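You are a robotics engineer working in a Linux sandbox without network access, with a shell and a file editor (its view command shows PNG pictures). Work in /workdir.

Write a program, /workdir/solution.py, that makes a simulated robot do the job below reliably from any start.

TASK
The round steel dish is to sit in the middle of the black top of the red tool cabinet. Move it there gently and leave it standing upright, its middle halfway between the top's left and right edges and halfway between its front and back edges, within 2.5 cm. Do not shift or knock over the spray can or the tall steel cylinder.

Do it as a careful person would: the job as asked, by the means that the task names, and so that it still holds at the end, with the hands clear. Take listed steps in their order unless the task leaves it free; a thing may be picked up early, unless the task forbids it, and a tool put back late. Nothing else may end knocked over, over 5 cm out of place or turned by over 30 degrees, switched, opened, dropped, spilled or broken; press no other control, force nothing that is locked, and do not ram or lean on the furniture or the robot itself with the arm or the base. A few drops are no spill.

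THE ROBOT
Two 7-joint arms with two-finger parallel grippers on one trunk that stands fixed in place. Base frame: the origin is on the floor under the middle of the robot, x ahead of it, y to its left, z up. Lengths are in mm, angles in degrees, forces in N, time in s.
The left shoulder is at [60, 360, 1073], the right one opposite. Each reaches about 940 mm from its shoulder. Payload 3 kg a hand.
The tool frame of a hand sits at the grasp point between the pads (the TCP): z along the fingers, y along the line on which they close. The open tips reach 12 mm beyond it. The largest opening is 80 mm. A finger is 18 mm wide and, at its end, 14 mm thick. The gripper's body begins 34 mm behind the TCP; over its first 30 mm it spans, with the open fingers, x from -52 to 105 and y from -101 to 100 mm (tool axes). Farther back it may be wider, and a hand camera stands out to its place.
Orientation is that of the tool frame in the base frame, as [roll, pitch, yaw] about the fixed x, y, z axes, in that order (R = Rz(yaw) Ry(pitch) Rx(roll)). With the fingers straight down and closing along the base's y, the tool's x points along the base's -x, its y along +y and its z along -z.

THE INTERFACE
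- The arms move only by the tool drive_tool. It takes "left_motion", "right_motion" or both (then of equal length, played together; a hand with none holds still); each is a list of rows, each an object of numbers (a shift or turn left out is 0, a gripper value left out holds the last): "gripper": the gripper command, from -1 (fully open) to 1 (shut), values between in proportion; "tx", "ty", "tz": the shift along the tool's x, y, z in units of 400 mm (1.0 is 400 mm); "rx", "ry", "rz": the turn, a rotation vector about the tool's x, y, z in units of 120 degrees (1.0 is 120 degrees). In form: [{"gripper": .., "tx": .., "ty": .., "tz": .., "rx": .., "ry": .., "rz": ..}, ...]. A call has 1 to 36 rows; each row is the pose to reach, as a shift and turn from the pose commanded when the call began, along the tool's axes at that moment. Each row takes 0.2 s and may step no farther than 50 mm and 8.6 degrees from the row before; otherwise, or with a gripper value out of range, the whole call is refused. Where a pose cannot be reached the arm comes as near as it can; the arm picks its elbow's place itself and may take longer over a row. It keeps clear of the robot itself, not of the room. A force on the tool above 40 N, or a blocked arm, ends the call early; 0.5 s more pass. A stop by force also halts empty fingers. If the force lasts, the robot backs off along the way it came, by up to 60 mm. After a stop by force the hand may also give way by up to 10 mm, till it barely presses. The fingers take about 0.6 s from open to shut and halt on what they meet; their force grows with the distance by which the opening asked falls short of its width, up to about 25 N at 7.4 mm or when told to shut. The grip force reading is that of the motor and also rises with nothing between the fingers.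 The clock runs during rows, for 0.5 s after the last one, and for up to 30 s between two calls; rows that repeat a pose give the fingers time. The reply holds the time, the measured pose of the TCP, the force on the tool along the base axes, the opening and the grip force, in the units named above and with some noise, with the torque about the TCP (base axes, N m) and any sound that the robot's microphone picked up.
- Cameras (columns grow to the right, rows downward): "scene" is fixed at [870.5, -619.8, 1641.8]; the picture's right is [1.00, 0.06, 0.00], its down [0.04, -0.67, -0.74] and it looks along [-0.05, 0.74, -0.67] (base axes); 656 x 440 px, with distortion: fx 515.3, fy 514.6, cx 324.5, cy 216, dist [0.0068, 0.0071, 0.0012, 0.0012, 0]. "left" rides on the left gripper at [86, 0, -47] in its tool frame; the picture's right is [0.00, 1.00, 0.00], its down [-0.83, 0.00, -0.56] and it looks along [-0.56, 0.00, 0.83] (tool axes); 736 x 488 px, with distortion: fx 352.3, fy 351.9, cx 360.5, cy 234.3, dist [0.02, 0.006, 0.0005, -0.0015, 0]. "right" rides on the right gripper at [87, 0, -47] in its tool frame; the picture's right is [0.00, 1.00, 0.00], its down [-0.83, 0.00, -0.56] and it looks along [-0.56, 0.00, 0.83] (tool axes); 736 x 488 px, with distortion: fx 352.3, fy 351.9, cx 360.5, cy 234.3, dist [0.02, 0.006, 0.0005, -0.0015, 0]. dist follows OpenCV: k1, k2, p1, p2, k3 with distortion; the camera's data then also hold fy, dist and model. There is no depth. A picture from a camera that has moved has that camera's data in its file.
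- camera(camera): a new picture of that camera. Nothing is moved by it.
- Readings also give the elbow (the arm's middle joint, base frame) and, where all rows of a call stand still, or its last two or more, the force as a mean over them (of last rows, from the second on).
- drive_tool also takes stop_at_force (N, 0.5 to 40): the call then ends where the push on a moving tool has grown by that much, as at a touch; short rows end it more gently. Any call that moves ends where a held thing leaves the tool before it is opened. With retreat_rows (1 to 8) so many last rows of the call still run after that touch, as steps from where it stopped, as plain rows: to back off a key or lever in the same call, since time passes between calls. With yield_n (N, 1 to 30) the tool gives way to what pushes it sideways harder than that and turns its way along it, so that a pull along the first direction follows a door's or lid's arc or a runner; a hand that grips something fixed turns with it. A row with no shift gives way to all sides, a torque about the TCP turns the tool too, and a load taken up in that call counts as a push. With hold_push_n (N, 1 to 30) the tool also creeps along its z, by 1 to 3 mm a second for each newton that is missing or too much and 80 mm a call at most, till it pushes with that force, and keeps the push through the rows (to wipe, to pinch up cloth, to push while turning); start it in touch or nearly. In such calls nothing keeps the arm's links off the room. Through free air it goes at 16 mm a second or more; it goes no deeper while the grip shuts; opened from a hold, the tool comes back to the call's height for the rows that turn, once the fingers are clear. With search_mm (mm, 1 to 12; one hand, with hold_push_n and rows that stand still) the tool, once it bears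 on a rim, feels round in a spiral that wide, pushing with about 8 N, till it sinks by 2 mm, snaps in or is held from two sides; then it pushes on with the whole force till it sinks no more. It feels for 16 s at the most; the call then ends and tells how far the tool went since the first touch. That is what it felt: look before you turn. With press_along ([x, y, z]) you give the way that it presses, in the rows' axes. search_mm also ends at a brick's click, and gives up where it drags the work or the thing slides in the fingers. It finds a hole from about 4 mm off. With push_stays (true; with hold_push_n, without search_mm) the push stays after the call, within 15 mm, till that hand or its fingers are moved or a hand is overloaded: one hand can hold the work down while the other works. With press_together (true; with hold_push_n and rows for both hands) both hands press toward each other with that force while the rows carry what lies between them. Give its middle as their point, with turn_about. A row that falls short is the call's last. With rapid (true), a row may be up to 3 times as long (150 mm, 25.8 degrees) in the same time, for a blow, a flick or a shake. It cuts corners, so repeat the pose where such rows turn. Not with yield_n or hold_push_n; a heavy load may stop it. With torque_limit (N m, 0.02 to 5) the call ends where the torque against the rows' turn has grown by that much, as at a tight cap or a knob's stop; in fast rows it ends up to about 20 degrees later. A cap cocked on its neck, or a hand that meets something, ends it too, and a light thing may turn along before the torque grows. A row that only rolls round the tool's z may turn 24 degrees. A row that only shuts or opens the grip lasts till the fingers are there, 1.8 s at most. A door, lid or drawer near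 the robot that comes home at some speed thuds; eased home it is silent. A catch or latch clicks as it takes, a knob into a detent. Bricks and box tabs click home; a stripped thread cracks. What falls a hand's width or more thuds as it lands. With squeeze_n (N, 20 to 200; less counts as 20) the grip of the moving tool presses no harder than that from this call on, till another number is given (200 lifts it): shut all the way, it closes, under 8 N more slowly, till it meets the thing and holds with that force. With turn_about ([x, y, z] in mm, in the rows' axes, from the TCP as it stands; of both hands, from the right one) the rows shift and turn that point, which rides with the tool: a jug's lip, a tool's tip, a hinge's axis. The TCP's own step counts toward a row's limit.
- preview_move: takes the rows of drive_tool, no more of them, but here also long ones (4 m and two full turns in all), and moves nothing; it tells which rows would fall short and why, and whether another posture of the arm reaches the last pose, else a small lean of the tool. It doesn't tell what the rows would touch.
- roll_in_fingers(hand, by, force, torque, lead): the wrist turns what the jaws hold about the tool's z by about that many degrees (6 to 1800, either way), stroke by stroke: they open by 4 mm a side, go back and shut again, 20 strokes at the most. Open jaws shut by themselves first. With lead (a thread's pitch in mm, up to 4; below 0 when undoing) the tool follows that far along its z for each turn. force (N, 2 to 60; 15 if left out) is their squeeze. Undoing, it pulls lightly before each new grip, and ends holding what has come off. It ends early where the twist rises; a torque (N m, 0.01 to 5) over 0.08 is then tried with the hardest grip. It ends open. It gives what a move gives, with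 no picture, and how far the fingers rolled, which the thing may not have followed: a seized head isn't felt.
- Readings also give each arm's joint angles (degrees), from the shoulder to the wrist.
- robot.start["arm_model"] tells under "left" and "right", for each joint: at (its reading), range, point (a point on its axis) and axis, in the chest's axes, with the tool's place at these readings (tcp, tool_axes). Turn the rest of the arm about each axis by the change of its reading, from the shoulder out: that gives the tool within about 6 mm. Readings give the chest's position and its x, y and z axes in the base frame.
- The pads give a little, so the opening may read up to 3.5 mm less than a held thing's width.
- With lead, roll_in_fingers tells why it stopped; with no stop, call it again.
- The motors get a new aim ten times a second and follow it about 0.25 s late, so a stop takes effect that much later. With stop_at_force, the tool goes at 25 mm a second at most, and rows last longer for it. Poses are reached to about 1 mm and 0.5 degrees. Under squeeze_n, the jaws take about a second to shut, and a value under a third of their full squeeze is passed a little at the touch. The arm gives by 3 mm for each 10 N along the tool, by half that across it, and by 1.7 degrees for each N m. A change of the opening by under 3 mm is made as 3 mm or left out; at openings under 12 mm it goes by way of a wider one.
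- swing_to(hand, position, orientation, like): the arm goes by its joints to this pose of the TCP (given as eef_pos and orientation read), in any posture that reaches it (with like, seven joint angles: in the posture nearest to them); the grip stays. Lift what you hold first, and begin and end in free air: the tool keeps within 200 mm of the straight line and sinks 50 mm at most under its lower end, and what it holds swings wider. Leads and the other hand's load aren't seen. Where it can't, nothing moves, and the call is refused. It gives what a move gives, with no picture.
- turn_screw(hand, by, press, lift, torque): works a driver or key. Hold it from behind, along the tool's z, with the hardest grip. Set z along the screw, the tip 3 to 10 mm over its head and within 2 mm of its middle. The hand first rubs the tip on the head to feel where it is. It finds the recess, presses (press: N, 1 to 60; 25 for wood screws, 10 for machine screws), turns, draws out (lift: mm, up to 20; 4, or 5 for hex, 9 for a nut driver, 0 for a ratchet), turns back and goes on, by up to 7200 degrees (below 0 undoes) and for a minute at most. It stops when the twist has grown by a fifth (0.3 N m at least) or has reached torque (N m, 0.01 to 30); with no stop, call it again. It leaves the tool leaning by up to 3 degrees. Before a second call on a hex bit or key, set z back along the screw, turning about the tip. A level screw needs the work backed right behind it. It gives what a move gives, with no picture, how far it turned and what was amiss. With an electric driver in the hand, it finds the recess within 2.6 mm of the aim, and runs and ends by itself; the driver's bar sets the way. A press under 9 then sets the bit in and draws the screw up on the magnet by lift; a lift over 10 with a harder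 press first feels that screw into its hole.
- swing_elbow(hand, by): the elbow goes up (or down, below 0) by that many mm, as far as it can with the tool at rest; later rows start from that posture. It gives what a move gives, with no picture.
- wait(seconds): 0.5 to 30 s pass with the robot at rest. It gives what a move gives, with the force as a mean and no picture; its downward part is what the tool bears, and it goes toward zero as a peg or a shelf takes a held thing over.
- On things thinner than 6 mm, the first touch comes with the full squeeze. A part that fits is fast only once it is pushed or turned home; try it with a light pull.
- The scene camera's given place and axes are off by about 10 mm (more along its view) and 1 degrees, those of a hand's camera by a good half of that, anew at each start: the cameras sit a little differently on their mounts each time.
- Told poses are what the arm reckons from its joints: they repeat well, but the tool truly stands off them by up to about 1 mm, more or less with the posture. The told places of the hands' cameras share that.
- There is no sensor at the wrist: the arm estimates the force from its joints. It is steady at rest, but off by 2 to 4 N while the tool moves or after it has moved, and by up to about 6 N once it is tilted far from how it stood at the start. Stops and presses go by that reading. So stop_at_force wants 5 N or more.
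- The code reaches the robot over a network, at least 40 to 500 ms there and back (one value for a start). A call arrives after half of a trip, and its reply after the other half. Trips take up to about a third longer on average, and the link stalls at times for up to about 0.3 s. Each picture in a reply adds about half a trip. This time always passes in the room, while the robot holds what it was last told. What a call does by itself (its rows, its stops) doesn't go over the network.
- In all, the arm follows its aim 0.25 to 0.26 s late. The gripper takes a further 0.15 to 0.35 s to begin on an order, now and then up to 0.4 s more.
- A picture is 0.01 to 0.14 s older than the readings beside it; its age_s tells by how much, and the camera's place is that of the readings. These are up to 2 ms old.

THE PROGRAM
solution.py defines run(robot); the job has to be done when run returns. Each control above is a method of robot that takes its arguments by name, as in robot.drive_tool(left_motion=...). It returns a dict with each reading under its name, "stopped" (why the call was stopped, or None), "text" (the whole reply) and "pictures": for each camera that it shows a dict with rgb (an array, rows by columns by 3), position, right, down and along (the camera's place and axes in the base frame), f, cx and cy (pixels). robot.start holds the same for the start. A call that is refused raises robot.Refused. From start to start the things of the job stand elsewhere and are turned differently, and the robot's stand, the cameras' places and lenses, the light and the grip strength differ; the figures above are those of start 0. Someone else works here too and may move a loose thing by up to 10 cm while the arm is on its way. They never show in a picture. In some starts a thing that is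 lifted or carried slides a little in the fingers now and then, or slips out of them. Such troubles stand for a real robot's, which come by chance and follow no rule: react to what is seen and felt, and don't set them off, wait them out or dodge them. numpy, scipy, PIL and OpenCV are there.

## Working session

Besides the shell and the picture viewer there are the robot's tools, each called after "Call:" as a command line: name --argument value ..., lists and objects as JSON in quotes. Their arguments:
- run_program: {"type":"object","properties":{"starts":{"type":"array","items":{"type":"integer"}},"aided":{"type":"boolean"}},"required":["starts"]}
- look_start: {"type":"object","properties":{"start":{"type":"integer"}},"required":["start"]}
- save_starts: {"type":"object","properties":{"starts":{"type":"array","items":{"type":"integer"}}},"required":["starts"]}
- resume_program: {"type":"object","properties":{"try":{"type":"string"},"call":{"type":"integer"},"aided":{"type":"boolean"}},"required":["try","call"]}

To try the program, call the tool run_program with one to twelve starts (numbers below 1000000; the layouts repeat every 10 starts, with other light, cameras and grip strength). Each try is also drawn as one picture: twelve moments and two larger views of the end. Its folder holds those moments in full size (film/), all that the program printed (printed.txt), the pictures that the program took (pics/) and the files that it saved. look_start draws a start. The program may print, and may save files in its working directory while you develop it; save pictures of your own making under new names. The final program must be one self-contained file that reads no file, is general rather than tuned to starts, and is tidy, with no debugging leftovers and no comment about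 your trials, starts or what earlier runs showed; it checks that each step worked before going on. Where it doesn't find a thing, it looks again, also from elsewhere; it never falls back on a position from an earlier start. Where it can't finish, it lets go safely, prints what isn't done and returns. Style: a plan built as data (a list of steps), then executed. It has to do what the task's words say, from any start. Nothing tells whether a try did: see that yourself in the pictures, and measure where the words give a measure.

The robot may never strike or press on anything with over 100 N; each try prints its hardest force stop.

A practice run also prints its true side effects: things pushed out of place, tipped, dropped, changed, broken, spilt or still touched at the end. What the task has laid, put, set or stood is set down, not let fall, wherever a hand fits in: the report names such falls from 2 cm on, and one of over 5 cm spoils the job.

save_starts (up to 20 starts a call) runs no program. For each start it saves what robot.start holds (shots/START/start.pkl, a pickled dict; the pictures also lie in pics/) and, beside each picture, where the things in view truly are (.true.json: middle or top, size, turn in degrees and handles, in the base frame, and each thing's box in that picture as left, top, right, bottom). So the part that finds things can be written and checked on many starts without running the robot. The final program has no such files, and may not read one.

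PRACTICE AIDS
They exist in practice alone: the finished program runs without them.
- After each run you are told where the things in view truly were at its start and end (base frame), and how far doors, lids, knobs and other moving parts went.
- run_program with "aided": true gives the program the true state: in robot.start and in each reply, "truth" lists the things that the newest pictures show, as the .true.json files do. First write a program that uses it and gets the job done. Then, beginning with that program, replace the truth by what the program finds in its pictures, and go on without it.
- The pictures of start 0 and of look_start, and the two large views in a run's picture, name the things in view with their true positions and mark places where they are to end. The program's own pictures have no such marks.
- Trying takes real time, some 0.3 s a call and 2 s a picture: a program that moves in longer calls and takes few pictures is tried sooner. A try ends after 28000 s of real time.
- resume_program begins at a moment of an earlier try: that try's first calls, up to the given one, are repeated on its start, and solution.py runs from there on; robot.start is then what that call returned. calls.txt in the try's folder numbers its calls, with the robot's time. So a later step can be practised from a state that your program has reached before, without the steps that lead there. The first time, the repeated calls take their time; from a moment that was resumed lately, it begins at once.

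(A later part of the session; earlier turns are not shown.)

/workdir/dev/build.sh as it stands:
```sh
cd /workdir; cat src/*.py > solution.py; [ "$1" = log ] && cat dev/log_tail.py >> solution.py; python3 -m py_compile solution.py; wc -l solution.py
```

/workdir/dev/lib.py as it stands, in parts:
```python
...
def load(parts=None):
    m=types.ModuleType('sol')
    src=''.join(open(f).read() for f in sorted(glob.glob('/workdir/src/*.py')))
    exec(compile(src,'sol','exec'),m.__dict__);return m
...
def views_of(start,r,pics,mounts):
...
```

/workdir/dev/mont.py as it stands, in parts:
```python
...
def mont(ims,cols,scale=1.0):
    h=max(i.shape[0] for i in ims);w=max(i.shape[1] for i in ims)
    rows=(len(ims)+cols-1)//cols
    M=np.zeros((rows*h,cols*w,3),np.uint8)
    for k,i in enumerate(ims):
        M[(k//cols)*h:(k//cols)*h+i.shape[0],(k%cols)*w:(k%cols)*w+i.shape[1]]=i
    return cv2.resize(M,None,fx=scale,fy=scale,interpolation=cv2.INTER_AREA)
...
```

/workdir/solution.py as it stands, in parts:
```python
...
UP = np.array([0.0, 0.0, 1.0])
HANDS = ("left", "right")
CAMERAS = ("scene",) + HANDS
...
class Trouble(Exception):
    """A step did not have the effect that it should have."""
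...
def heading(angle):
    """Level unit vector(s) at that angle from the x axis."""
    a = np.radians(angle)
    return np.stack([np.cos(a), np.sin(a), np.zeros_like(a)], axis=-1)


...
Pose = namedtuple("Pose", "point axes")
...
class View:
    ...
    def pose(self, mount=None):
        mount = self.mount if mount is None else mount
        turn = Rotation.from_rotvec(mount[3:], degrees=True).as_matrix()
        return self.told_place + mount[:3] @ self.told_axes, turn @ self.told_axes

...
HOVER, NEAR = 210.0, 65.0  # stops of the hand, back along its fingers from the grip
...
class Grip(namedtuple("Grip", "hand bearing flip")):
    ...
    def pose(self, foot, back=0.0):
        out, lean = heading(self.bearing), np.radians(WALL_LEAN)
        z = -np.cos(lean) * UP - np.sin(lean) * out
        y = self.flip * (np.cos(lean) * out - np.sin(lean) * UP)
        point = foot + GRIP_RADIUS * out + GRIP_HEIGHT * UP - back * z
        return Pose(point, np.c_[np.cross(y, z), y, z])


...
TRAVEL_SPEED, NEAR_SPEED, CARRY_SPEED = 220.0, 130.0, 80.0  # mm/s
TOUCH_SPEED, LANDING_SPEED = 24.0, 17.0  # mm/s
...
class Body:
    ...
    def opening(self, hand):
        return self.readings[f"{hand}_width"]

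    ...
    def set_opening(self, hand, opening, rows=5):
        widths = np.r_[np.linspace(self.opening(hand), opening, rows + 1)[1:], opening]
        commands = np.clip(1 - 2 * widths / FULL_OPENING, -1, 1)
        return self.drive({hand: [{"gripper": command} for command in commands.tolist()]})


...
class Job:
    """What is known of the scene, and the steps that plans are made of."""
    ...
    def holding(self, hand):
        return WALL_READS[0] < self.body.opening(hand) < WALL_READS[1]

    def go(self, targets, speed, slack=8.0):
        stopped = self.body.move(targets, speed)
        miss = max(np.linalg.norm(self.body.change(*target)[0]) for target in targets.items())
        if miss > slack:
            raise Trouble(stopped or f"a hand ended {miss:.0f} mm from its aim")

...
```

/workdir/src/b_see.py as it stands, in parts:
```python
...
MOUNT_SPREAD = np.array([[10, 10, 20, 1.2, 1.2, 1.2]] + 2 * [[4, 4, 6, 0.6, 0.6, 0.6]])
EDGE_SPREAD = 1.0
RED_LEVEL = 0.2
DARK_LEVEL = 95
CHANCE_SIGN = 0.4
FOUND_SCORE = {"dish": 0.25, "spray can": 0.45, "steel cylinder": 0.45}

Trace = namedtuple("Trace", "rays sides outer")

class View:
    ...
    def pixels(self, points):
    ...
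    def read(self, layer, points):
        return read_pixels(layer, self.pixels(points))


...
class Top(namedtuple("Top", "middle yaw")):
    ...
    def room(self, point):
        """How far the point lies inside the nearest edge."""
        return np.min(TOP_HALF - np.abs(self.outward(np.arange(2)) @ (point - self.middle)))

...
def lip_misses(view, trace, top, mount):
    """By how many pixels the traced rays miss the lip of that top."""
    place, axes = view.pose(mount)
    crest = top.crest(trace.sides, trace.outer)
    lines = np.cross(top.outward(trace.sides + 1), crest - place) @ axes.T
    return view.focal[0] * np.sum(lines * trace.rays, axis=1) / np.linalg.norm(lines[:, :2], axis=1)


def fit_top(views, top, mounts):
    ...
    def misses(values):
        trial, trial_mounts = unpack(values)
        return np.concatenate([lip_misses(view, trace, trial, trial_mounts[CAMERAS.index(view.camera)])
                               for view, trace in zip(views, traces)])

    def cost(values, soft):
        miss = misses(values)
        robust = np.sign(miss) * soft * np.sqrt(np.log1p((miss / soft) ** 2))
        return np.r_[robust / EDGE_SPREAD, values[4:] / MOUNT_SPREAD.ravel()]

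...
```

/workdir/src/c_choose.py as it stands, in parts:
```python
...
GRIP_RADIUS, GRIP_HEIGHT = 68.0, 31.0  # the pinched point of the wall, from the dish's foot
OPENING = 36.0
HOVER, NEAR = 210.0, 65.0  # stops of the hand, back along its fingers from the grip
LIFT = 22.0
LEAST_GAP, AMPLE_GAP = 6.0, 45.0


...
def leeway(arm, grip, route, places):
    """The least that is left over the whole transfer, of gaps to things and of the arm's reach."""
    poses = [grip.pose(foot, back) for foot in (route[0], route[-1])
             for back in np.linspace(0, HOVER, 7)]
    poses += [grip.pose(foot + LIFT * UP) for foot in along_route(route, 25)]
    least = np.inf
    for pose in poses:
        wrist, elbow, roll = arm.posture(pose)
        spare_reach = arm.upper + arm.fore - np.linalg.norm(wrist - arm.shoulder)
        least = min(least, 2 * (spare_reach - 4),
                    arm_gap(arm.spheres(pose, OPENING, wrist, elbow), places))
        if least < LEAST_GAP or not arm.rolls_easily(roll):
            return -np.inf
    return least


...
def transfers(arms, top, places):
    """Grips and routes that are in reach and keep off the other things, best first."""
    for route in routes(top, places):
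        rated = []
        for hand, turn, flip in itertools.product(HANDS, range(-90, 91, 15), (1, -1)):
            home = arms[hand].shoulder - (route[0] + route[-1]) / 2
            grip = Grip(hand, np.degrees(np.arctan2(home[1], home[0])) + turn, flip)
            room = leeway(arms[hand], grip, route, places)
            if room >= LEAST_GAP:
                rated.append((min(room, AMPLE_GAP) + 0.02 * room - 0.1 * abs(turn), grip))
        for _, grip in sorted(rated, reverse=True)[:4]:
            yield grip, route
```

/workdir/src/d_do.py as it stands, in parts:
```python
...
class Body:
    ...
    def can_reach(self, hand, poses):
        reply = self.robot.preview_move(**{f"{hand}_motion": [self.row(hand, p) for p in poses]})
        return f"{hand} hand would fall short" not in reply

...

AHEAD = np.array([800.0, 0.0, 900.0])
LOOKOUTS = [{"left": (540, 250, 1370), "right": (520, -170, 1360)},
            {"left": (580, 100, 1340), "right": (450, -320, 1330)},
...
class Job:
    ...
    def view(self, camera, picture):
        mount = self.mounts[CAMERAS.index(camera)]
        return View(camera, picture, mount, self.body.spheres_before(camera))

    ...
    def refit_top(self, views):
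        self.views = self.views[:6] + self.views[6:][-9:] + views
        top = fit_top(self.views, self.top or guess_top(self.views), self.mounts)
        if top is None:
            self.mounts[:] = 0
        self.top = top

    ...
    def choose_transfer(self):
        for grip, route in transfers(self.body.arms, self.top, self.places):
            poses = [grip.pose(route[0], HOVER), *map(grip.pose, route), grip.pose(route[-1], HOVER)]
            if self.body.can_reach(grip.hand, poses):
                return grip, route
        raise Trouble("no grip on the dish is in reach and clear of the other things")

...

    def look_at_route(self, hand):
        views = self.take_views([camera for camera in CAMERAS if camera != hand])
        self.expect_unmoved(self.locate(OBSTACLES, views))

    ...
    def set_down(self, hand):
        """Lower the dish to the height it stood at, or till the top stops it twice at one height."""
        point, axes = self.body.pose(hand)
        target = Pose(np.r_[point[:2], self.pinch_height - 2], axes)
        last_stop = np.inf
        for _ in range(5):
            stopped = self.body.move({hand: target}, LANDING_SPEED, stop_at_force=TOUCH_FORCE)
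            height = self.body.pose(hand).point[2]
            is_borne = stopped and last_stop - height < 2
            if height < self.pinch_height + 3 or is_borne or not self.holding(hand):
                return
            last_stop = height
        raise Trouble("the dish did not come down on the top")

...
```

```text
truly, parts that move: press ram slides from 0 (shut) to 45 (open) mm: -0 at the start, -0 to -0 on the way, -0 at the end; slotted anvil turns from 0 (shut) to 360 (open) degrees: 0 at the start, 0 to 0 on the way, 0 at the end; top tool cabinet drawer slides from 0 (shut) to 375 (open) mm: 0 at the start, 0 to 0 on the way, 0 at the end; second tool cabinet drawer slides from 0 (shut) to 375 (open) mm: 0 at the start, 0 to 0 on the way, 0 at the end; third tool cabinet drawer slides from 0 (shut) to 375 (open) mm: 0 at the start, 0 to 0 on the way, 0 at the end; fourth tool cabinet drawer slides from 0 (shut) to 375 (open) mm: 0 at the start, 0 to 0 on the way, 0 at the end
s
# check the scene from near 15.7 top ([799.1, 150.5, 960.4], 0.35) [[830.0, 27.0], [976.0, -8.0], [603.0, 370.0]]
# let go 18.9 l [723.1, -11.3, 1052.2] F [0.8, -0.6, 1.1] T [0.13, 0.27, -0.12] w 36.0 0.0  []
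#      truth [160.0, 0.0, 67.4] [([830.0, 29.0, 981.0], 0)]
# withdraw 22.1 l [656.1, 16.7, 1250.1] F [0.7, -0.3, -0.4] T [0.07, 0.16, 0.0] w 36.0 0.1  []
# stand back and look 26.2 top ([799.4, 150.3, 961.1], 0.29) [[832.0, 30.0], [976.0, -9.0], [602.0, 367.0]]
# go above the dish 32.4 l [700.4, 77.2, 1189.8] F [0.2, 1.5, 1.4] T [-0.23, 0.19, -0.12] w 36.0 0.1  []
#    Grip(hand='left', bearing=np.float64(160.36411633341535), flip=1) [14.0, 13.8, 11.6, 89.5, -5.4, 57.2, 97.3]
# check the scene from above 32.4 top ([799.4, 149.9, 960.0], 0.22) [[830.0, 30.0], [976.0, -9.0], [602.0, 367.0]]
# ready the fingers 36.2 l [700.3, 77.2, 1189.9] F [0.3, 1.4, 1.5] T [-0.24, 0.2, -0.11] w 36.0 0.1  []
# come near the rim 38.6 l [744.9, 59.8, 1052.9] F [-0.8, 0.1, 2.5] T [0.03, 0.13, -0.04] w 36.0 0.1  []
# check the scene from near 38.6 top ([799.9, 149.7, 958.5], 0.15) [[832.0, 30.0], [976.0, -10.0], [602.0, 367.0]]
# straddle the wall 45.3 l [768.3, 53.1, 989.3] F [-0.6, 0.9, 2.2] T [-0.04, 0.07, -0.04] w 36.0 0.1  []
# check the route 45.3 top ([799.9, 149.7, 958.5], 0.15) [[832.0, 30.0], [976.0, -10.0], [602.0, 367.0]]
# pinch the wall 47.7 l [768.2, 52.6, 988.8] F [0.2, 0.4, 2.1] T [0.06, 0.14, -0.09] w 4.3 35.7  []
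#      truth [-160.1, 0.1, -109.8] [([833.0, 31.0, 981.0], 1)]
# lift the dish 49.9 l [768.1, 53.3, 1011.0] F [1.1, -0.2, -1.3] T [0.09, 0.43, 0.03] w 4.0 35.9  []
#      truth [-159.9, 0.2, -109.7] [([833.0, 32.0, 1002.0], 3)]
# carry the dish 52.9 l [734.8, 172.5, 1010.6] F [-0.2, 0.0, -2.9] T [0.04, 0.21, -0.01] w 3.8 36.0  []
#      truth [-160.1, -0.3, -109.3] [([800.0, 152.0, 1002.0], 3)]
# set the dish down 55.8 l [735.4, 172.4, 991.3] F [0.5, 1.1, 0.2] T [-0.05, 0.42, -0.09] w 3.8 36.5 stopped in row 11 (left hand): the force on the tool changed by as muc []
#      truth [-159.8, -0.1, -109.4] [([800.0, 152.0, 983.0], 3)]
# let go 58.0 l [735.7, 172.6, 990.9] F [-0.1, 1.0, 2.0] T [-0.11, 0.2, -0.01] w 36.4 0.0  []
#      truth [-159.9, -0.5, -109.3] [([800.0, 151.0, 981.0], 0)]
# withdraw 61.2 l [667.8, 197.6, 1189.1] F [0.3, 0.3, -0.4] T [0.04, 0.29, -0.14] w 36.4 0.0  []
# stand back and look 65.3 top ([800.1, 149.8, 958.1], 0.11) [[802.0, 152.0], [976.0, -8.0], [604.0, 367.0]]
Done: the dish stands 3 mm from the middle of the top.

start 20: the program ran to its end; ended at 89 s after 49 calls; force stops 0; side effects: none; picture: runs/006_start20/film.png
truly, at the start (base frame, mm): steel parts dish middle [826.0, -40.0, 981.0], turned 82.0 degrees; tool cabinet top top [850.0, 100.0, 960.0], turned -90.0 degrees; penetrating oil can middle [1009.0, 33.0, 1041.0], turned -103.0 degrees; bush drift middle [780.0, 299.0, 1017.0], turned 24.0 degrees
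truly, at the end (base frame, mm): steel parts dish middle [852.0, 101.0, 981.0], turned 87.0 degrees; tool cabinet top top [850.0, 100.0, 960.0], turned -90.0 degrees; penetrating oil can middle [1009.0, 33.0, 1041.0], turned -103.0 degrees; bush drift middle [780.0, 299.0, 1017.0], turned 24.0 degrees
truly, parts that move: top tool cabinet drawer slides from 0 (shut) to 375 (open) mm: 0 at the start, 0 to 0 on the way, 0 at the end; second tool cabinet drawer slides from 0 (shut) to 375 (open) mm: 0 at the start, 0 to 0 on the way, 0 at the end; third tool cabinet drawer slides from 0 (shut) to 375 (open) mm: 0 at the start, 0 to 0 on the way, 0 at the end; fourth tool cabinet drawer slides from 0 (shut) to 375 (open) mm: 0 at the start, 0 to 0 on the way, 0 at the end
ot check the scene from near: the dish stands 76 mm from where it was
# check the scene from near 21.6 top ([851.6, 98.7, 958.3], -0.2) [[767.0, 5.0], [1009.0, 30.0], [780.0, 301.0]]
# let go 26.5 l [746.2, -4.1, 1050.6] F [-0.1, -0.1, -0.6] T [-0.27, -0.11, 0.33] w 35.8 0.0  []
#      truth [-160.0, 0.2, -113.1] [([764.0, 2.0, 981.0], 0)]
# withdraw 30.7 l [680.1, 23.6, 1248.6] F [1.0, -0.1, -0.6] T [-0.11, 0.12, -0.28] w 35.8 0.1  []
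# stand back and look 35.2 top ([851.7, 98.8, 957.8], -0.16) [[765.0, 1.0], [1009.0, 30.0], [782.0, 301.0]]
# go above the dish 43.3 l [635.7, 53.3, 1186.4] F [0.2, 0.6, -0.5] T [-0.12, 0.1, 0.08] w 35.8 0.0  []
#    Grip(hand='left', bearing=np.float64(157.49213957442305), flip=1) [13.3, 4.8, 15.7, 101.9, -4.0, 53.7, 97.9]
# check the scene from above 43.3 top ([851.6, 98.7, 957.6], -0.15) [[767.0, 5.0], [1009.0, 32.0], [784.0, 303.0]]
# ready the fingers 48.3 l [635.7, 53.7, 1186.3] F [0.1, 0.8, -0.6] T [-0.15, 0.1, 0.07] w 35.8 0.0  []
# come near the rim 51.0 l [684.4, 39.6, 1050.0] F [1.2, 0.1, -1.1] T [-0.22, -0.03, 0.1] w 35.8 0.0  []
# check the scene from near 51.0 top ([851.2, 98.9, 957.3], -0.12) [[767.0, 5.0], [1009.0, 31.0], [782.0, 303.0]]
# straddle the wall 58.9 l [703.8, 31.6, 988.0] F [1.1, 0.1, -0.1] T [-0.22, 0.03, 0.27] w 35.8 0.0  []
# check the route 58.9 top ([851.2, 98.9, 957.3], -0.12) [[767.0, 5.0], [1009.0, 31.0], [780.0, 301.0]]
# pinch the wall 62.9 l [703.5, 31.2, 988.2] F [0.0, -1.5, -0.5] T [-0.1, 0.07, 0.17] w 4.2 28.7  []
#      truth [-160.0, 0.3, -112.6] [([767.0, 7.0, 982.0], 1)]
# lift the dish 65.9 l [704.6, 31.6, 1009.6] F [0.9, 0.9, -4.3] T [-0.16, 0.39, -0.29] w 4.2 28.7  []
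#      truth [-160.0, -0.3, -112.5] [([768.0, 7.0, 1003.0], 2)]
# carry the dish 69.9 l [788.5, 125.2, 1010.1] F [0.0, -0.5, -3.9] T [-0.02, 0.11, -0.08] w 4.2 29.2  []
#      truth [-160.0, 0.0, -112.1] [([852.0, 101.0, 1004.0], 2)]
# set the dish down 73.6 l [788.9, 125.2, 987.7] F [1.1, 0.6, 1.2] T [-0.05, 0.29, 0.29] w 4.2 28.9  []
#      truth [-159.6, 0.3, -112.1] [([852.0, 101.0, 982.0], 2)]
# let go 78.0 l [788.6, 125.0, 987.5] F [1.1, 0.7, -0.1] T [-0.18, 0.15, 0.27] w 36.2 0.1  []
#      truth [-159.6, 0.4, -112.2] [([852.0, 101.0, 981.0], 0)]
# withdraw 82.2 l [722.2, 152.2, 1183.4] F [0.7, 0.5, -0.7] T [-0.25, 0.07, -0.05] w 36.2 0.2  []
# stand back and look 86.7 top ([850.8, 98.7, 958.3], -0.06) [[853.0, 101.0], [1009.0, 33.0], [781.0, 301.0]]
Done: the dish stands 3 mm from the middle of the top.

start 21: the program ran to its end; ended at 66 s after 49 calls; force stops 0; side effects: none; picture: runs/006_start21/film.png
truly, at the start (base frame, mm): steel parts dish middle [757.0, 5.0, 981.0], turned -112.0 degrees; tool cabinet top top [800.0, 150.0, 960.0], turned -90.0 degrees; penetrating oil can middle [915.0, -128.0, 1041.0], turned -97.0 degrees; bush drift middle [687.0, 313.0, 1017.0], turned -39.0 degrees; lid middle [915.0, -128.0, 1113.0], turned -97.0 degrees
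truly, at the end (base frame, mm): steel parts dish middle [798.0, 152.0, 981.0], turned -109.0 degrees; tool cabinet top top [800.0, 150.0, 960.0], turned -90.0 degrees; penetrating oil can middle [915.0, -128.0, 1041.0], turned -97.0 degrees; bush drift middle [687.0, 313.0, 1017.0], turned -39.0 degrees
truly, parts that move: top tool cabinet drawer slides from 0 (shut) to 375 (open) mm: 0 at the start, 0 to 0 on the way, 0 at the end; second tool cabinet drawer slides from 0 (shut) to 375 (open) mm: 0 at the start, 0 to 0 on the way, 0 at the end; third tool cabinet drawer slides from 0 (shut) to 375 (open) mm: 0 at the start, 0 to 0 on the way, 0 at the end; fourth tool cabinet drawer slides from 0 (shut) to 375 (open) mm: 0 at the start, 0 to 0 on the way, 0 at the end
m near: the dish stands 55 mm from where it was
# check the scene from near 16.8 top ([800.2, 150.2, 958.7], -0.1) [[704.0, 24.0], [912.0, -126.0], [687.0, 314.0]]
# let go 19.8 r [679.3, -40.9, 1050.7] F [0.3, -0.7, 0.2] T [-0.07, 0.15, -0.1] w 35.9 0.0  []
#      truth [-159.9, 0.1, -58.3] [([704.0, 24.0, 981.0], 0)]
# withdraw 23.0 r [617.8, -78.6, 1248.4] F [0.2, 0.7, -0.3] T [-0.02, 0.26, -0.21] w 35.9 0.1  []
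# stand back and look 26.4 top ([800.2, 149.9, 959.4], -0.1) [[704.0, 26.0], [914.0, -128.0], [687.0, 314.0]]
# go above the dish 32.0 r [585.8, -50.3, 1187.4] F [-0.2, 0.8, 0.3] T [-0.24, 0.14, -0.1] w 35.9 0.0  []
#    Grip(hand='right', bearing=np.float64(-147.07930738402737), flip=1) [27.5, -2.8, 2.7, 110.8, 1.6, 52.4, -93.4]
# check the scene from above 32.0 top ([800.2, 149.6, 959.4], -0.12) [[704.0, 26.0], [912.0, -127.0], [687.0, 316.0]]
# ready the fingers 36.0 r [585.8, -50.5, 1187.5] F [-0.4, 0.9, 0.3] T [-0.25, 0.12, -0.1] w 35.9 0.0  []
# come near the rim 38.3 r [628.2, -23.1, 1052.0] F [-1.5, 0.7, 1.0] T [-0.28, -0.02, 0.1] w 35.9 0.1  []
# check the scene from near 38.3 top ([800.1, 149.9, 958.4], -0.12) [[704.0, 26.0], [911.0, -126.0], [686.0, 314.0]]
# straddle the wall 44.7 r [646.6, -11.8, 989.4] F [0.7, 0.5, -0.4] T [-0.21, 0.29, 0.24] w 35.9 0.1  []
# check the route 44.7 top ([800.1, 149.9, 958.4], -0.12) [[704.0, 26.0], [911.0, -126.0], [686.0, 314.0]]
# pinch the wall 47.3 r [646.7, -12.0, 989.5] F [0.8, -0.6, -0.1] T [-0.29, 0.36, 0.01] w 2.7 26.7  []
#      truth [-160.1, 0.2, -57.2] [([702.0, 28.0, 982.0], 1)]
# lift the dish 49.4 r [646.7, -10.3, 1011.0] F [-0.1, -0.5, -2.7] T [0.07, 0.13, -0.35] w 2.7 26.3  []
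#      truth [-160.2, -0.3, -57.1] [([702.0, 29.0, 1003.0], 2)]
# carry the dish 53.0 r [742.8, 113.6, 1012.2] F [0.5, 0.1, -3.2] T [-0.36, 0.42, 0.02] w 2.7 26.5  []
#      truth [-159.6, -0.2, -57.1] [([798.0, 153.0, 1005.0], 2)]
# set the dish down 55.9 r [742.8, 112.9, 989.5] F [-1.1, 0.5, 0.6] T [-0.02, 0.07, 0.05] w 2.7 27.5  []
#      truth [-159.5, 0.1, -57.0] [([798.0, 153.0, 982.0], 2)]
# let go 59.0 r [742.6, 112.8, 989.4] F [-0.2, -0.2, 0.1] T [-0.02, 0.06, -0.07] w 36.5 0.0  []
#      truth [-159.5, 0.1, -57.1] [([798.0, 152.0, 981.0], 0)]
# withdraw 62.2 r [682.3, 73.6, 1184.7] F [0.6, -0.8, 1.0] T [0.16, 0.4, -0.22] w 36.5 0.1  []
# stand back and look 65.8 top ([800.1, 149.8, 958.4], -0.04) [[798.0, 154.0], [914.0, -128.0], [686.0, 314.0]]
Done: the dish stands 4 mm from the middle of the top.
```

```bash
cd /workdir && cat > dev/fault_tail.py <<'EOF'


# ---- development fault injection
_F={'locate':0,'straddle':0,'carry':0}
_loc=Job.locate
def _locate(self,things,views):
    _F['locate']+=1;m=_loc(self,things,views)
    if _F['locate']<=3:print('# lookout',self.top.middle.round(1),[p[:2].round().tolist() for p in self.places.values()],[self.body.readings[h+'_eef_pos'] for h in HANDS],self.body.readings['stopped'])
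    if _F['locate']<=2:m.pop('dish',None)
    return m
Job.locate=_locate
_str=Job.straddle_wall
def _straddle(self,grip):
    _F['straddle']+=1
    if _F['straddle']==1:self.places['dish']=self.places['dish']-48*heading(grip.bearing)+[0,0,3]
    if _F['straddle']==2:self.places['dish']=self.places['dish']+27*heading(grip.bearing)
    if _F['straddle']<=2:self.go({grip.hand:grip.pose(self.places['dish'],NEAR)},NEAR_SPEED)
    _str(self,grip)
Job.straddle_wall=_straddle
_car=Job.carry
def _carry(self,grip,foot=None):
    if foot is not None and _F['carry']==0:
        _F['carry']=1;h=grip.hand
        _car(self,grip,(foot+self.places['dish'])/2)
        self.body.set_opening(h,14);p,a=self.body.pose(h)
        self.go({h:Pose(p+6*UP,a)},TOUCH_SPEED);self.body.set_opening(h,0);print('# width',self.body.opening(h))
        if not self.holding(h): raise Trouble('injected: the dish has left the fingers')
    _car(self,grip,foot)
Job.carry=_carry
EOF
cat src/*.py dev/fault_tail.py > solution.py; python3 -m py_compile solution.py
```

```text
(no output)
```

Call:
run_program --starts '[22,24,26]' --aided true

```text
start 22: the program ran to its end; ended at 200 s after 123 calls; force stops 0; side effects: none; picture: runs/007_start22/film.png
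truly, at the start (base frame, mm): steel parts dish middle [783.0, -14.0, 981.0], turned -1.0 degrees; tool cabinet top top [800.0, 150.0, 960.0], turned -90.0 degrees; penetrating oil can middle [945.0, 82.0, 1041.0], turned -21.0 degrees; bush drift middle [790.0, 448.0, 1017.0], turned 60.0 degrees; top tool cabinet drawer middle [701.0, 150.0, 872.0], slid to 0.0 (shut 0.0, open 375.0)
truly, at the end (base frame, mm): steel parts dish middle [805.0, 149.0, 981.0], turned -4.0 degrees; tool cabinet top top [800.0, 150.0, 960.0], turned -90.0 degrees; penetrating oil can middle [945.0, 82.0, 1041.0], turned -21.0 degrees; bush drift middle [790.0, 448.0, 1017.0], turned 60.0 degrees
truly, parts that move: top tool cabinet drawer slides from 0 (shut) to 375 (open) mm: 0 at the start, 0 to 0 on the way, 0 at the end; press ram slides from 0 (shut) to 45 (open) mm: -0 at the start, -0 to -0 on the way, -0 at the end; second tool cabinet drawer slides from 0 (shut) to 375 (open) mm: 0 at the start, 0 to 0 on the way, 0 at the end; third tool cabinet drawer slides from 0 (shut) to 375 (open) mm: 0 at the start, 0 to 0 on the way, 0 at the end; fourth tool cabinet drawer slides from 0 (shut) to 375 (open) mm: 0 at the start, 0 to 0 on the way, 0 at the end
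# lookout [798.5 146.5 963.2] [[782.0, -17.0], [942.0, 78.0], [789.0, 447.0]] [[540.4, 250.0, 1370.0], [520.1, -169.4, 1360.2]] None
# lookout [799.4 150.1 957.7] [[784.0, -14.0], [943.0, 82.0], [789.0, 450.0]] [[580.1, 100.0, 1339.7], [450.3, -320.3, 1329.9]] None
# lookout [799.8 150.3 956.3] [[784.0, -14.0], [944.0, 82.0], [792.0, 450.0]] [[479.7, 380.7, 1330.4], [560.6, -40.2, 1339.7]] None
Could not pinch the wall: the fingers shut to 0.0 mm, not on the wall
Could not straddle the wall: the fingers stopped 15 mm early
# width 0.0
Could not carry the dish: injected: the dish has left the fingers
Could not carry the dish: the dish has left the fingers
Done: the dish stands 6 mm from the middle of the top.

start 24: the program ran to its end; ended at 172 s after 116 calls; force stops 0; side effects: none; picture: runs/007_start24/film.png
truly, at the start (base frame, mm): steel parts dish middle [663.0, 31.0, 981.0], turned 162.0 degrees; tool cabinet top top [800.0, 100.0, 960.0], turned -90.0 degrees; penetrating oil can middle [946.0, -112.0, 1041.0], turned -34.0 degrees; bush drift middle [733.0, 302.0, 1017.0], turned 158.0 degrees
truly, at the end (base frame, mm): steel parts dish middle [799.0, 98.0, 981.0], turned 162.0 degrees; tool cabinet top top [800.0, 100.0, 960.0], turned -90.0 degrees; penetrating oil can middle [946.0, -112.0, 1041.0], turned -34.0 degrees; bush drift middle [733.0, 302.0, 1017.0], turned 158.0 degrees
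truly, parts that move: top tool cabinet drawer slides from 0 (shut) to 375 (open) mm: 0 at the start, 0 to 0 on the way, 0 at the end; second tool cabinet drawer slides from 0 (shut) to 375 (open) mm: 0 at the start, 0 to 0 on the way, 0 at the end; third tool cabinet drawer slides from 0 (shut) to 375 (open) mm: 0 at the start, 0 to 0 on the way, 0 at the end; fourth tool cabinet drawer slides from 0 (shut) to 375 (open) mm: 0 at the start, 0 to 0 on the way, 0 at the end
# lookout [799.3  98.9 961. ] [[663.0, 31.0], [944.0, -111.0], [733.0, 303.0]] [[540.4, 249.7, 1370.1], [520.4, -169.9, 1359.8]] None
# lookout [800.5  98.8 958.3] [[664.0, 31.0], [944.0, -113.0], [735.0, 303.0]] [[579.4, 99.8, 1339.7], [448.1, -319.6, 1330.0]] None
# lookout [800.   98.7 957.9] [[664.0, 31.0], [944.0, -113.0], [734.0, 303.0]] [[479.5, 380.1, 1329.3], [562.3, -40.6, 1338.2]] None
Could not check the scene from near: the dish stands 74 mm from where it was
Could not pinch the wall: the fingers shut to 0.0 mm, not on the wall
Could not straddle the wall: the fingers stopped 17 mm early
# width 0.0
Could not carry the dish: injected: the dish has left the fingers
Done: the dish stands 0 mm from the middle of the top.

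start 26: the program ran to its end; ended at 203 s after 100 calls; force stops 0; side effects: none; picture: runs/007_start26/film.png
truly, at the start (base frame, mm): steel parts dish middle [721.0, 177.0, 981.0], turned 92.0 degrees; tool cabinet top top [800.0, 150.0, 960.0], turned -90.0 degrees; penetrating oil can middle [931.0, 205.0, 1041.0], turned 178.0 degrees; bush drift middle [656.0, 374.0, 1017.0], turned -177.0 degrees
truly, at the end (base frame, mm): steel parts dish middle [799.0, 148.0, 981.0], turned 100.0 degrees; tool cabinet top top [800.0, 150.0, 960.0], turned -90.0 degrees; penetrating oil can middle [931.0, 205.0, 1041.0], turned 178.0 degrees; bush drift middle [656.0, 374.0, 1017.0], turned -177.0 degrees
truly, parts that move: press ram slides from 0 (shut) to 45 (open) mm: -0 at the start, -0 to -0 on the way, -0 at the end; top tool cabinet drawer slides from 0 (shut) to 375 (open) mm: 0 at the start, 0 to 0 on the way, 0 at the end; second tool cabinet drawer slides from 0 (shut) to 375 (open) mm: 0 at the start, 0 to 0 on the way, 0 at the end; third tool cabinet drawer slides from 0 (shut) to 375 (open) mm: 0 at the start, 0 to 0 on the way, 0 at the end; fourth tool cabinet drawer slides from 0 (shut) to 375 (open) mm: 0 at the start, 0 to 0 on the way, 0 at the end
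# lookout [799.1 149.6 963.9] [[721.0, 178.0], [929.0, 206.0], [655.0, 376.0]] [[540.1, 250.2, 1369.8], [519.6, -170.0, 1359.9]] None
# lookout [800.2 150.3 957.5] [[722.0, 178.0], [930.0, 204.0], [656.0, 378.0]] [[579.9, 100.5, 1339.3], [450.5, -320.1, 1330.0]] None
# lookout [799.7 150.6 957.3] [[722.0, 179.0], [930.0, 205.0], [658.0, 377.0]] [[480.0, 379.7, 1329.2], [559.2, -39.8, 1340.0]] None
Could not pinch the wall: the fingers shut to 0.0 mm, not on the wall
Could not straddle the wall: the fingers stopped 17 mm early
# width 0.0
Could not carry the dish: injected: the dish has left the fingers
Done: the dish stands 0 mm from the middle of the top.
```

```bash
cd /workdir && sed -n 78,123p runs/007_start22/calls.txt | cut -c1-230; ls runs/007_start22/film runs/007_start22/pics | head -120 | tr '\n' ' '
```

```text
78 121.8 s preview_move
79 125.9 s drive_tool
80 126.0 s camera
81 126.3 s camera
82 126.6 s camera
83 129.8 s drive_tool
84 132.2 s drive_tool
85 132.3 s camera
86 132.8 s camera
87 133.1 s camera
88 140.3 s drive_tool
89 140.4 s camera
90 140.8 s camera
91 143.3 s drive_tool
92 145.6 s drive_tool
93 147.8 s drive_tool
94 151.0 s drive_tool
95 154.3 s drive_tool
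96 158.3 s drive_tool
97 158.5 s camera
98 158.8 s camera
99 159.0 s camera
100 161.0 s preview_move
101 165.1 s drive_tool
102 165.2 s camera
103 165.5 s camera
104 165.8 s camera
105 169.6 s drive_tool
106 172.1 s drive_tool
107 172.2 s camera
108 172.6 s camera
109 172.9 s camera
110 179.1 s drive_tool
111 179.3 s camera
112 179.6 s camera
113 183.0 s drive_tool
114 185.1 s drive_tool
115 186.3 s drive_tool
116 187.9 s drive_tool
117 189.4 s drive_tool
118 191.7 s drive_tool
119 194.9 s drive_tool
120 199.0 s drive_tool
121 199.2 s camera
122 199.5 s camera
123 199.8 s camera
runs/007_start22/film: 00_0s.png 01_13s.png 02_25s.png 03_43s.png 04_60s.png 05_77s.png 06_90s.png 07_104s.png 08_126s.png 09_151s.png 10_172s.png 11_200s.png  runs/007_start22/pics: 000_left.json 000_left.png 000_right.json 000_right.png 000_scene.json 000_scene.png 002_scene.json 002_scene.png 003_left.json 003_left.png 004_right.json 004_right.png 007_scene.json 007_scene.png 008_left.json 008_left.png 009_right.json 009_right.png 011_scene.json 011_scene.png 012_left.json 012_left.png 013_right.json 013_right.png 017_scene.json 017_scene.png 018_left.json 018_left.png 019_right.json 019_right.png 023_scene.json 023_scene.png 024_left.json 024_left.png 025_right.json 025_right.png 030_scene.json 030_scene.png 031_right.json 031_right.png 037_scene.json 037_scene.png 038_left.json 038_left.png 039_right.json 039_right.png 043_scene.json 043_scene.png 044_left.json 044_left.png 045_right.json 045_right.png 049_scene.json 049_scene.png 050_left.json 050_left.png 051_right.json 051_right.png 059_scene.json 059_scene.png 060_left.json 060_left.png 061_right.json 061_right.png 065_scene.json 065_scene.png 066_left.json 066_left.png 067_right.json 067_right.png 071_scene.json 071_scene.png 072_left.json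 072_left.png 073_right.json 073_right.png 076_scene.json 076_scene.png 077_right.json 077_right.png 090_scene.json 090_scene.png 091_left.json 091_left.png 092_right.json 092_right.png 095_scene.json 095_scene.png 096_left.json 096_left.png 097_right.json 097_right.png 100_scene.json 100_scene.png 101_left.json 101_left.png 102_right.json 102_right.png 105_scene.json 105_scene.png 106_right.json 106_right.png 114_scene.json 114_scene.png 115_left.json 
```

View /workdir/runs/007_start22/film.png

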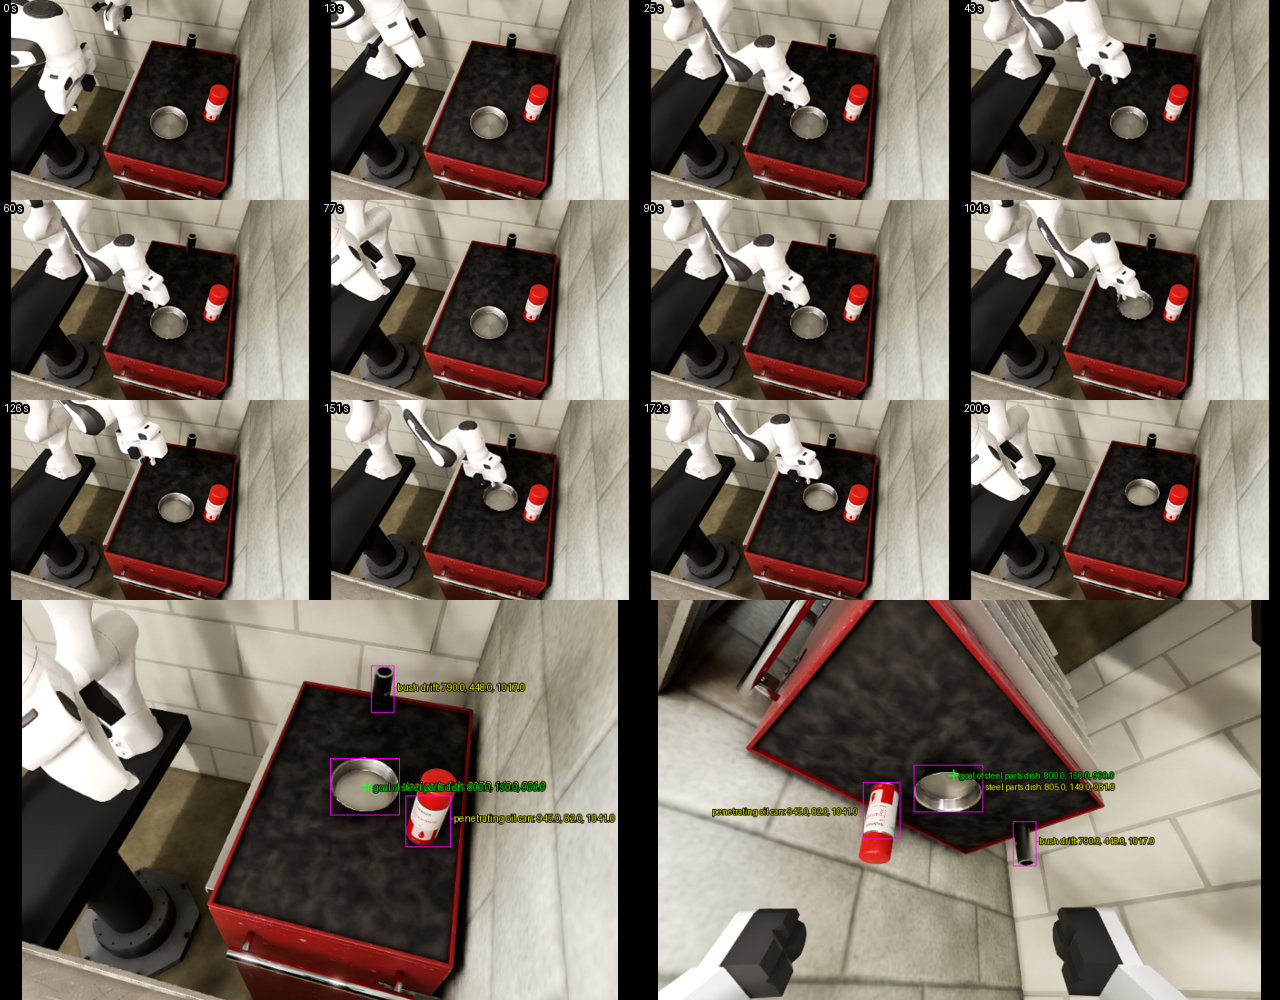

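```bash
cd /workdir && cat > dev/t_crop.py <<'EOF'
from dev.lib import *
from dev.mont import mont
d=sys.argv[1];s=pickle.load(open(d+'/start.pkl','rb'));r,pics,_=pickle.load(open(d+'/look03.pkl','rb'))
ims=[]
for v in views_of(s,r,pics,np.zeros((3,6))):
    h='left' if 'left' not in pics else 'right'
    x,y=v.pixels(np.array(r[h+'_eef_pos'])).astype(int);im=pics[v.camera]['rgb'][:,:,::-1]
    ims.append(cv2.resize(im[max(y-50,0):y+50,max(x-60,0):x+60],None,fx=5,fy=5,interpolation=cv2.INTER_CUBIC))
cv2.imwrite('dev/draw.png',mont(ims,2))
EOF
python3 -m dev.t_crop runs/006_start13
```

```text
(no output)
```

View /workdir/dev/draw.png

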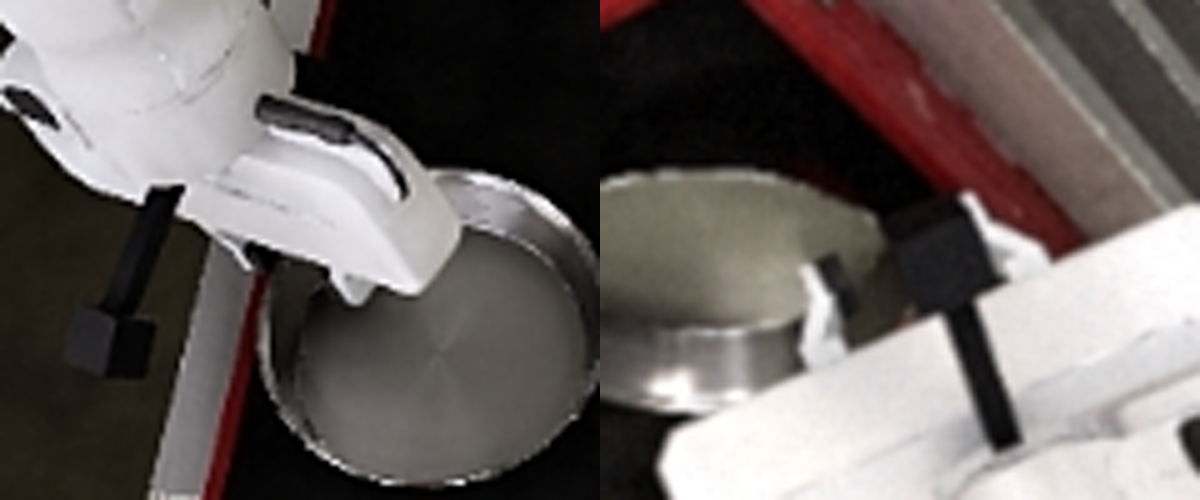

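```bash
cd /workdir && python3 - <<'EOF'
def sub(p,*pairs):
    s=open(p).read()
    for a,b in pairs:
        assert s.count(a)==1,(p,a)
        s=s.replace(a,b)
    open(p,'w').write(s)
sub('src/c_choose.py',
('''OPENING = 36.0
''','''OPENING = 36.0  # of the fingers, as they straddle the wall
TIP_RADIUS = 105.0  # how far the open outer finger then stands out from the dish's middle
'''),
('''LIFT = 22.0
LEAST_GAP, AMPLE_GAP = 6.0, 45.0
''','''LIFT = 22.0  # the dish is carried low, so that a slip does no harm
LEAST_GAP, AMPLE_GAP = 6.0, 45.0  # to the things that must not be touched
'''),
('''                rated.append((min(room, AMPLE_GAP) + 0.02 * room - 0.1 * abs(turn), grip))
''','''                over_lip = top.room(route[0] + TIP_RADIUS * heading(grip.bearing)) < 0
                merit = min(room, AMPLE_GAP) + 0.02 * room - 0.1 * abs(turn) - 12 * over_lip
                rated.append((merit, grip))
'''),
('''    """The least that is left over the whole transfer, of gaps to things and of the arm's reach."""
''','''    """The least margin over the whole transfer: gap to the other things, or spare reach."""
'''))
sub('src/b_see.py',
('''EDGE_SPREAD = 1.0
RED_LEVEL = 0.2
DARK_LEVEL = 95
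CHANCE_SIGN = 0.4
FOUND_SCORE = {"dish": 0.25, "spray can": 0.45, "steel cylinder": 0.45}

Trace =''','''RED_LEVEL = 0.2  # least redness of the lip and of the can's cap
DARK_LEVEL = 95  # greatest brightness of the black top
CHANCE_SIGN = 0.4  # a weaker sign than this speaks against a thing
FOUND_SCORE = {"dish": 0.25, "spray can": 0.45, "steel cylinder": 0.45}

# Points of the lip in one view: their rays, their sides and whether they are on the outer edge.
Trace ='''),
('robust / EDGE_SPREAD','robust'),
('''        return np.concatenate([lip_misses(view, trace, trial, trial_mounts[CAMERAS.index(view.camera)])
''','''        mount_of = dict(zip(CAMERAS, trial_mounts))
        return np.concatenate([lip_misses(view, trace, trial, mount_of[view.camera])
'''))
sub('src/d_do.py',
('''AHEAD = np.array([800.0, 0.0, 900.0])
''','''AHEAD = np.array([800.0, 0.0, 900.0])  # where to look as long as the top is unknown
'''),
('''        self.views = self.views[:6] + self.views[6:][-9:] + views
''','''        """Fit the top anew, to the first views, some recent ones and these."""
        self.views = self.views[:6] + self.views[6:][-9:] + views
'''),
('''            poses = [grip.pose(route[0], HOVER), *map(grip.pose, route), grip.pose(route[-1], HOVER)]
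            if self.body.can_reach(grip.hand, poses):
''','''            first, last = grip.pose(route[0], HOVER), grip.pose(route[-1], HOVER)
            if self.body.can_reach(grip.hand, [first, *map(grip.pose, route), last]):
'''),
('''        """Lower the dish to the height it stood at, or till the top stops it twice at one height."""
''','''        """Lower the dish to the height it stood at, or until it is twice stopped at one height."""
'''),
('''    def look_at_route(self, hand):
''','''    def look_at_route(self, hand):
        """Make sure, with the cameras that are free, that nothing has come into the way."""
'''))
EOF
bash dev/build.sh; awk 'length>100{print FILENAME": "FNR": "length}' solution.py; python3 -m pyflakes solution.py 2>&1 | head; python3 -m dev.t_plan | head -10; python3 -m dev.t_mc 2 200; grep -n -i -E "debug|trial|start [0-9]|truth|open\(|pickle" solution.py
```

```text
736 solution.py
python3.13: No module named pyflakes
0 Grip(hand='left', bearing=np.float64(157.01147230101458), flip=1) 2 85 96 0.18
1 Grip(hand='right', bearing=np.float64(-148.65663659621814), flip=1) 2 60 -96 0.21
2 Grip(hand='left', bearing=np.float64(158.24068145654496), flip=-1) 2 101 -82 0.21
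3 Grip(hand='left', bearing=np.float64(127.72935769553092), flip=1) 2 143 60 0.22
4 Grip(hand='right', bearing=np.float64(-132.6314654239006), flip=-1) 2 103 68 0.19
5 Grip(hand='left', bearing=np.float64(218.83720772041653), flip=-1) 2 44 -7 0.15
6 Grip(hand='left', bearing=np.float64(164.3243758023564), flip=1) 2 79 90 0.14
7 Grip(hand='left', bearing=np.float64(160.49309642673813), flip=1) 2 97 102 0.14
8 Grip(hand='left', bearing=np.float64(162.75084670159876), flip=1) 2 52 98 0.14
9 Grip(hand='left', bearing=np.float64(157.496708307756), flip=-1) 2 83 -82 0.2
ok2 dish [850. 150. 960.] [[50.0, -243.0], [168.0, -153.0], [10.0, 177.0]] [('right', 2, 17), ('left', 2, 101)] midgap 79
noplan spray can [800. 100. 960.] [[-52.0, -160.0], [56.0, 41.0], [-134.0, 229.0]] [] midgap -39
noplan steel cylinder [800. 200. 960.] [[-155.0, -61.0], [170.0, -141.0], [5.0, 82.0]] [] midgap -16
ok1 steel cylinder [800. 200. 960.] [[-19.0, -164.0], [169.0, -46.0], [-71.0, 85.0]] [('left', 2, 11)] midgap 13
Counter({'ok1': 197, 'noplan': 2, 'ok2': 1}) 0.6902170181274414
[55. 59. 60. 61. 67. 69. 70. 77.] [-367. -359. -333. -331. -321. -316. -314. -310.]
277:        trial, trial_mounts = unpack(values)
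278:        mount_of = dict(zip(CAMERAS, trial_mounts))
279:        return np.concatenate([lip_misses(view, trace, trial, mount_of[view.camera])
```

```bash
cd /workdir && sed -i 's/trial_mounts/fitted_mounts/g; s/\btrial\b/fitted/g' src/b_see.py && bash dev/build.sh && sed -n 268,296p solution.py && md5sum solution.py
```

```text
736 solution.py
    return view.focal[0] * np.sum(lines * trace.rays, axis=1) / np.linalg.norm(lines[:, :2], axis=1)


def fit_top(views, top, mounts):
    """Fit the top and the cameras' mounts (in place) to the lip; None if a side is not seen."""
    def unpack(values):
        return Top(values[:3], values[3]), values[4:].reshape(mounts.shape)

    def misses(values):
        fitted, fitted_mounts = unpack(values)
        mount_of = dict(zip(CAMERAS, fitted_mounts))
        return np.concatenate([lip_misses(view, trace, fitted, mount_of[view.camera])
                               for view, trace in zip(views, traces)])

    def cost(values, soft):
        miss = misses(values)
        robust = np.sign(miss) * soft * np.sqrt(np.log1p((miss / soft) ** 2))
        return np.r_[robust, values[4:] / MOUNT_SPREAD.ravel()]

    for span, soft in ((26, 4.0), (10, 1.5), (4, 0.7)):
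        traces = [trace_lip(view, top, span) for view in views]
        values = least_squares(cost, np.r_[top.middle, top.yaw, mounts.ravel()],
                               args=(soft,), x_scale="jac", ftol=1e-5, max_nfev=25).x
        top, mounts[:] = unpack(values)
    sides = np.concatenate([trace.sides for trace in traces])[np.abs(misses(values)) < 1.5]
    return top if np.bincount(sides, minlength=4).min() >= 15 else None


class Overhead:
bf925849c8679bec45cf225a9098e579  solution.py
```

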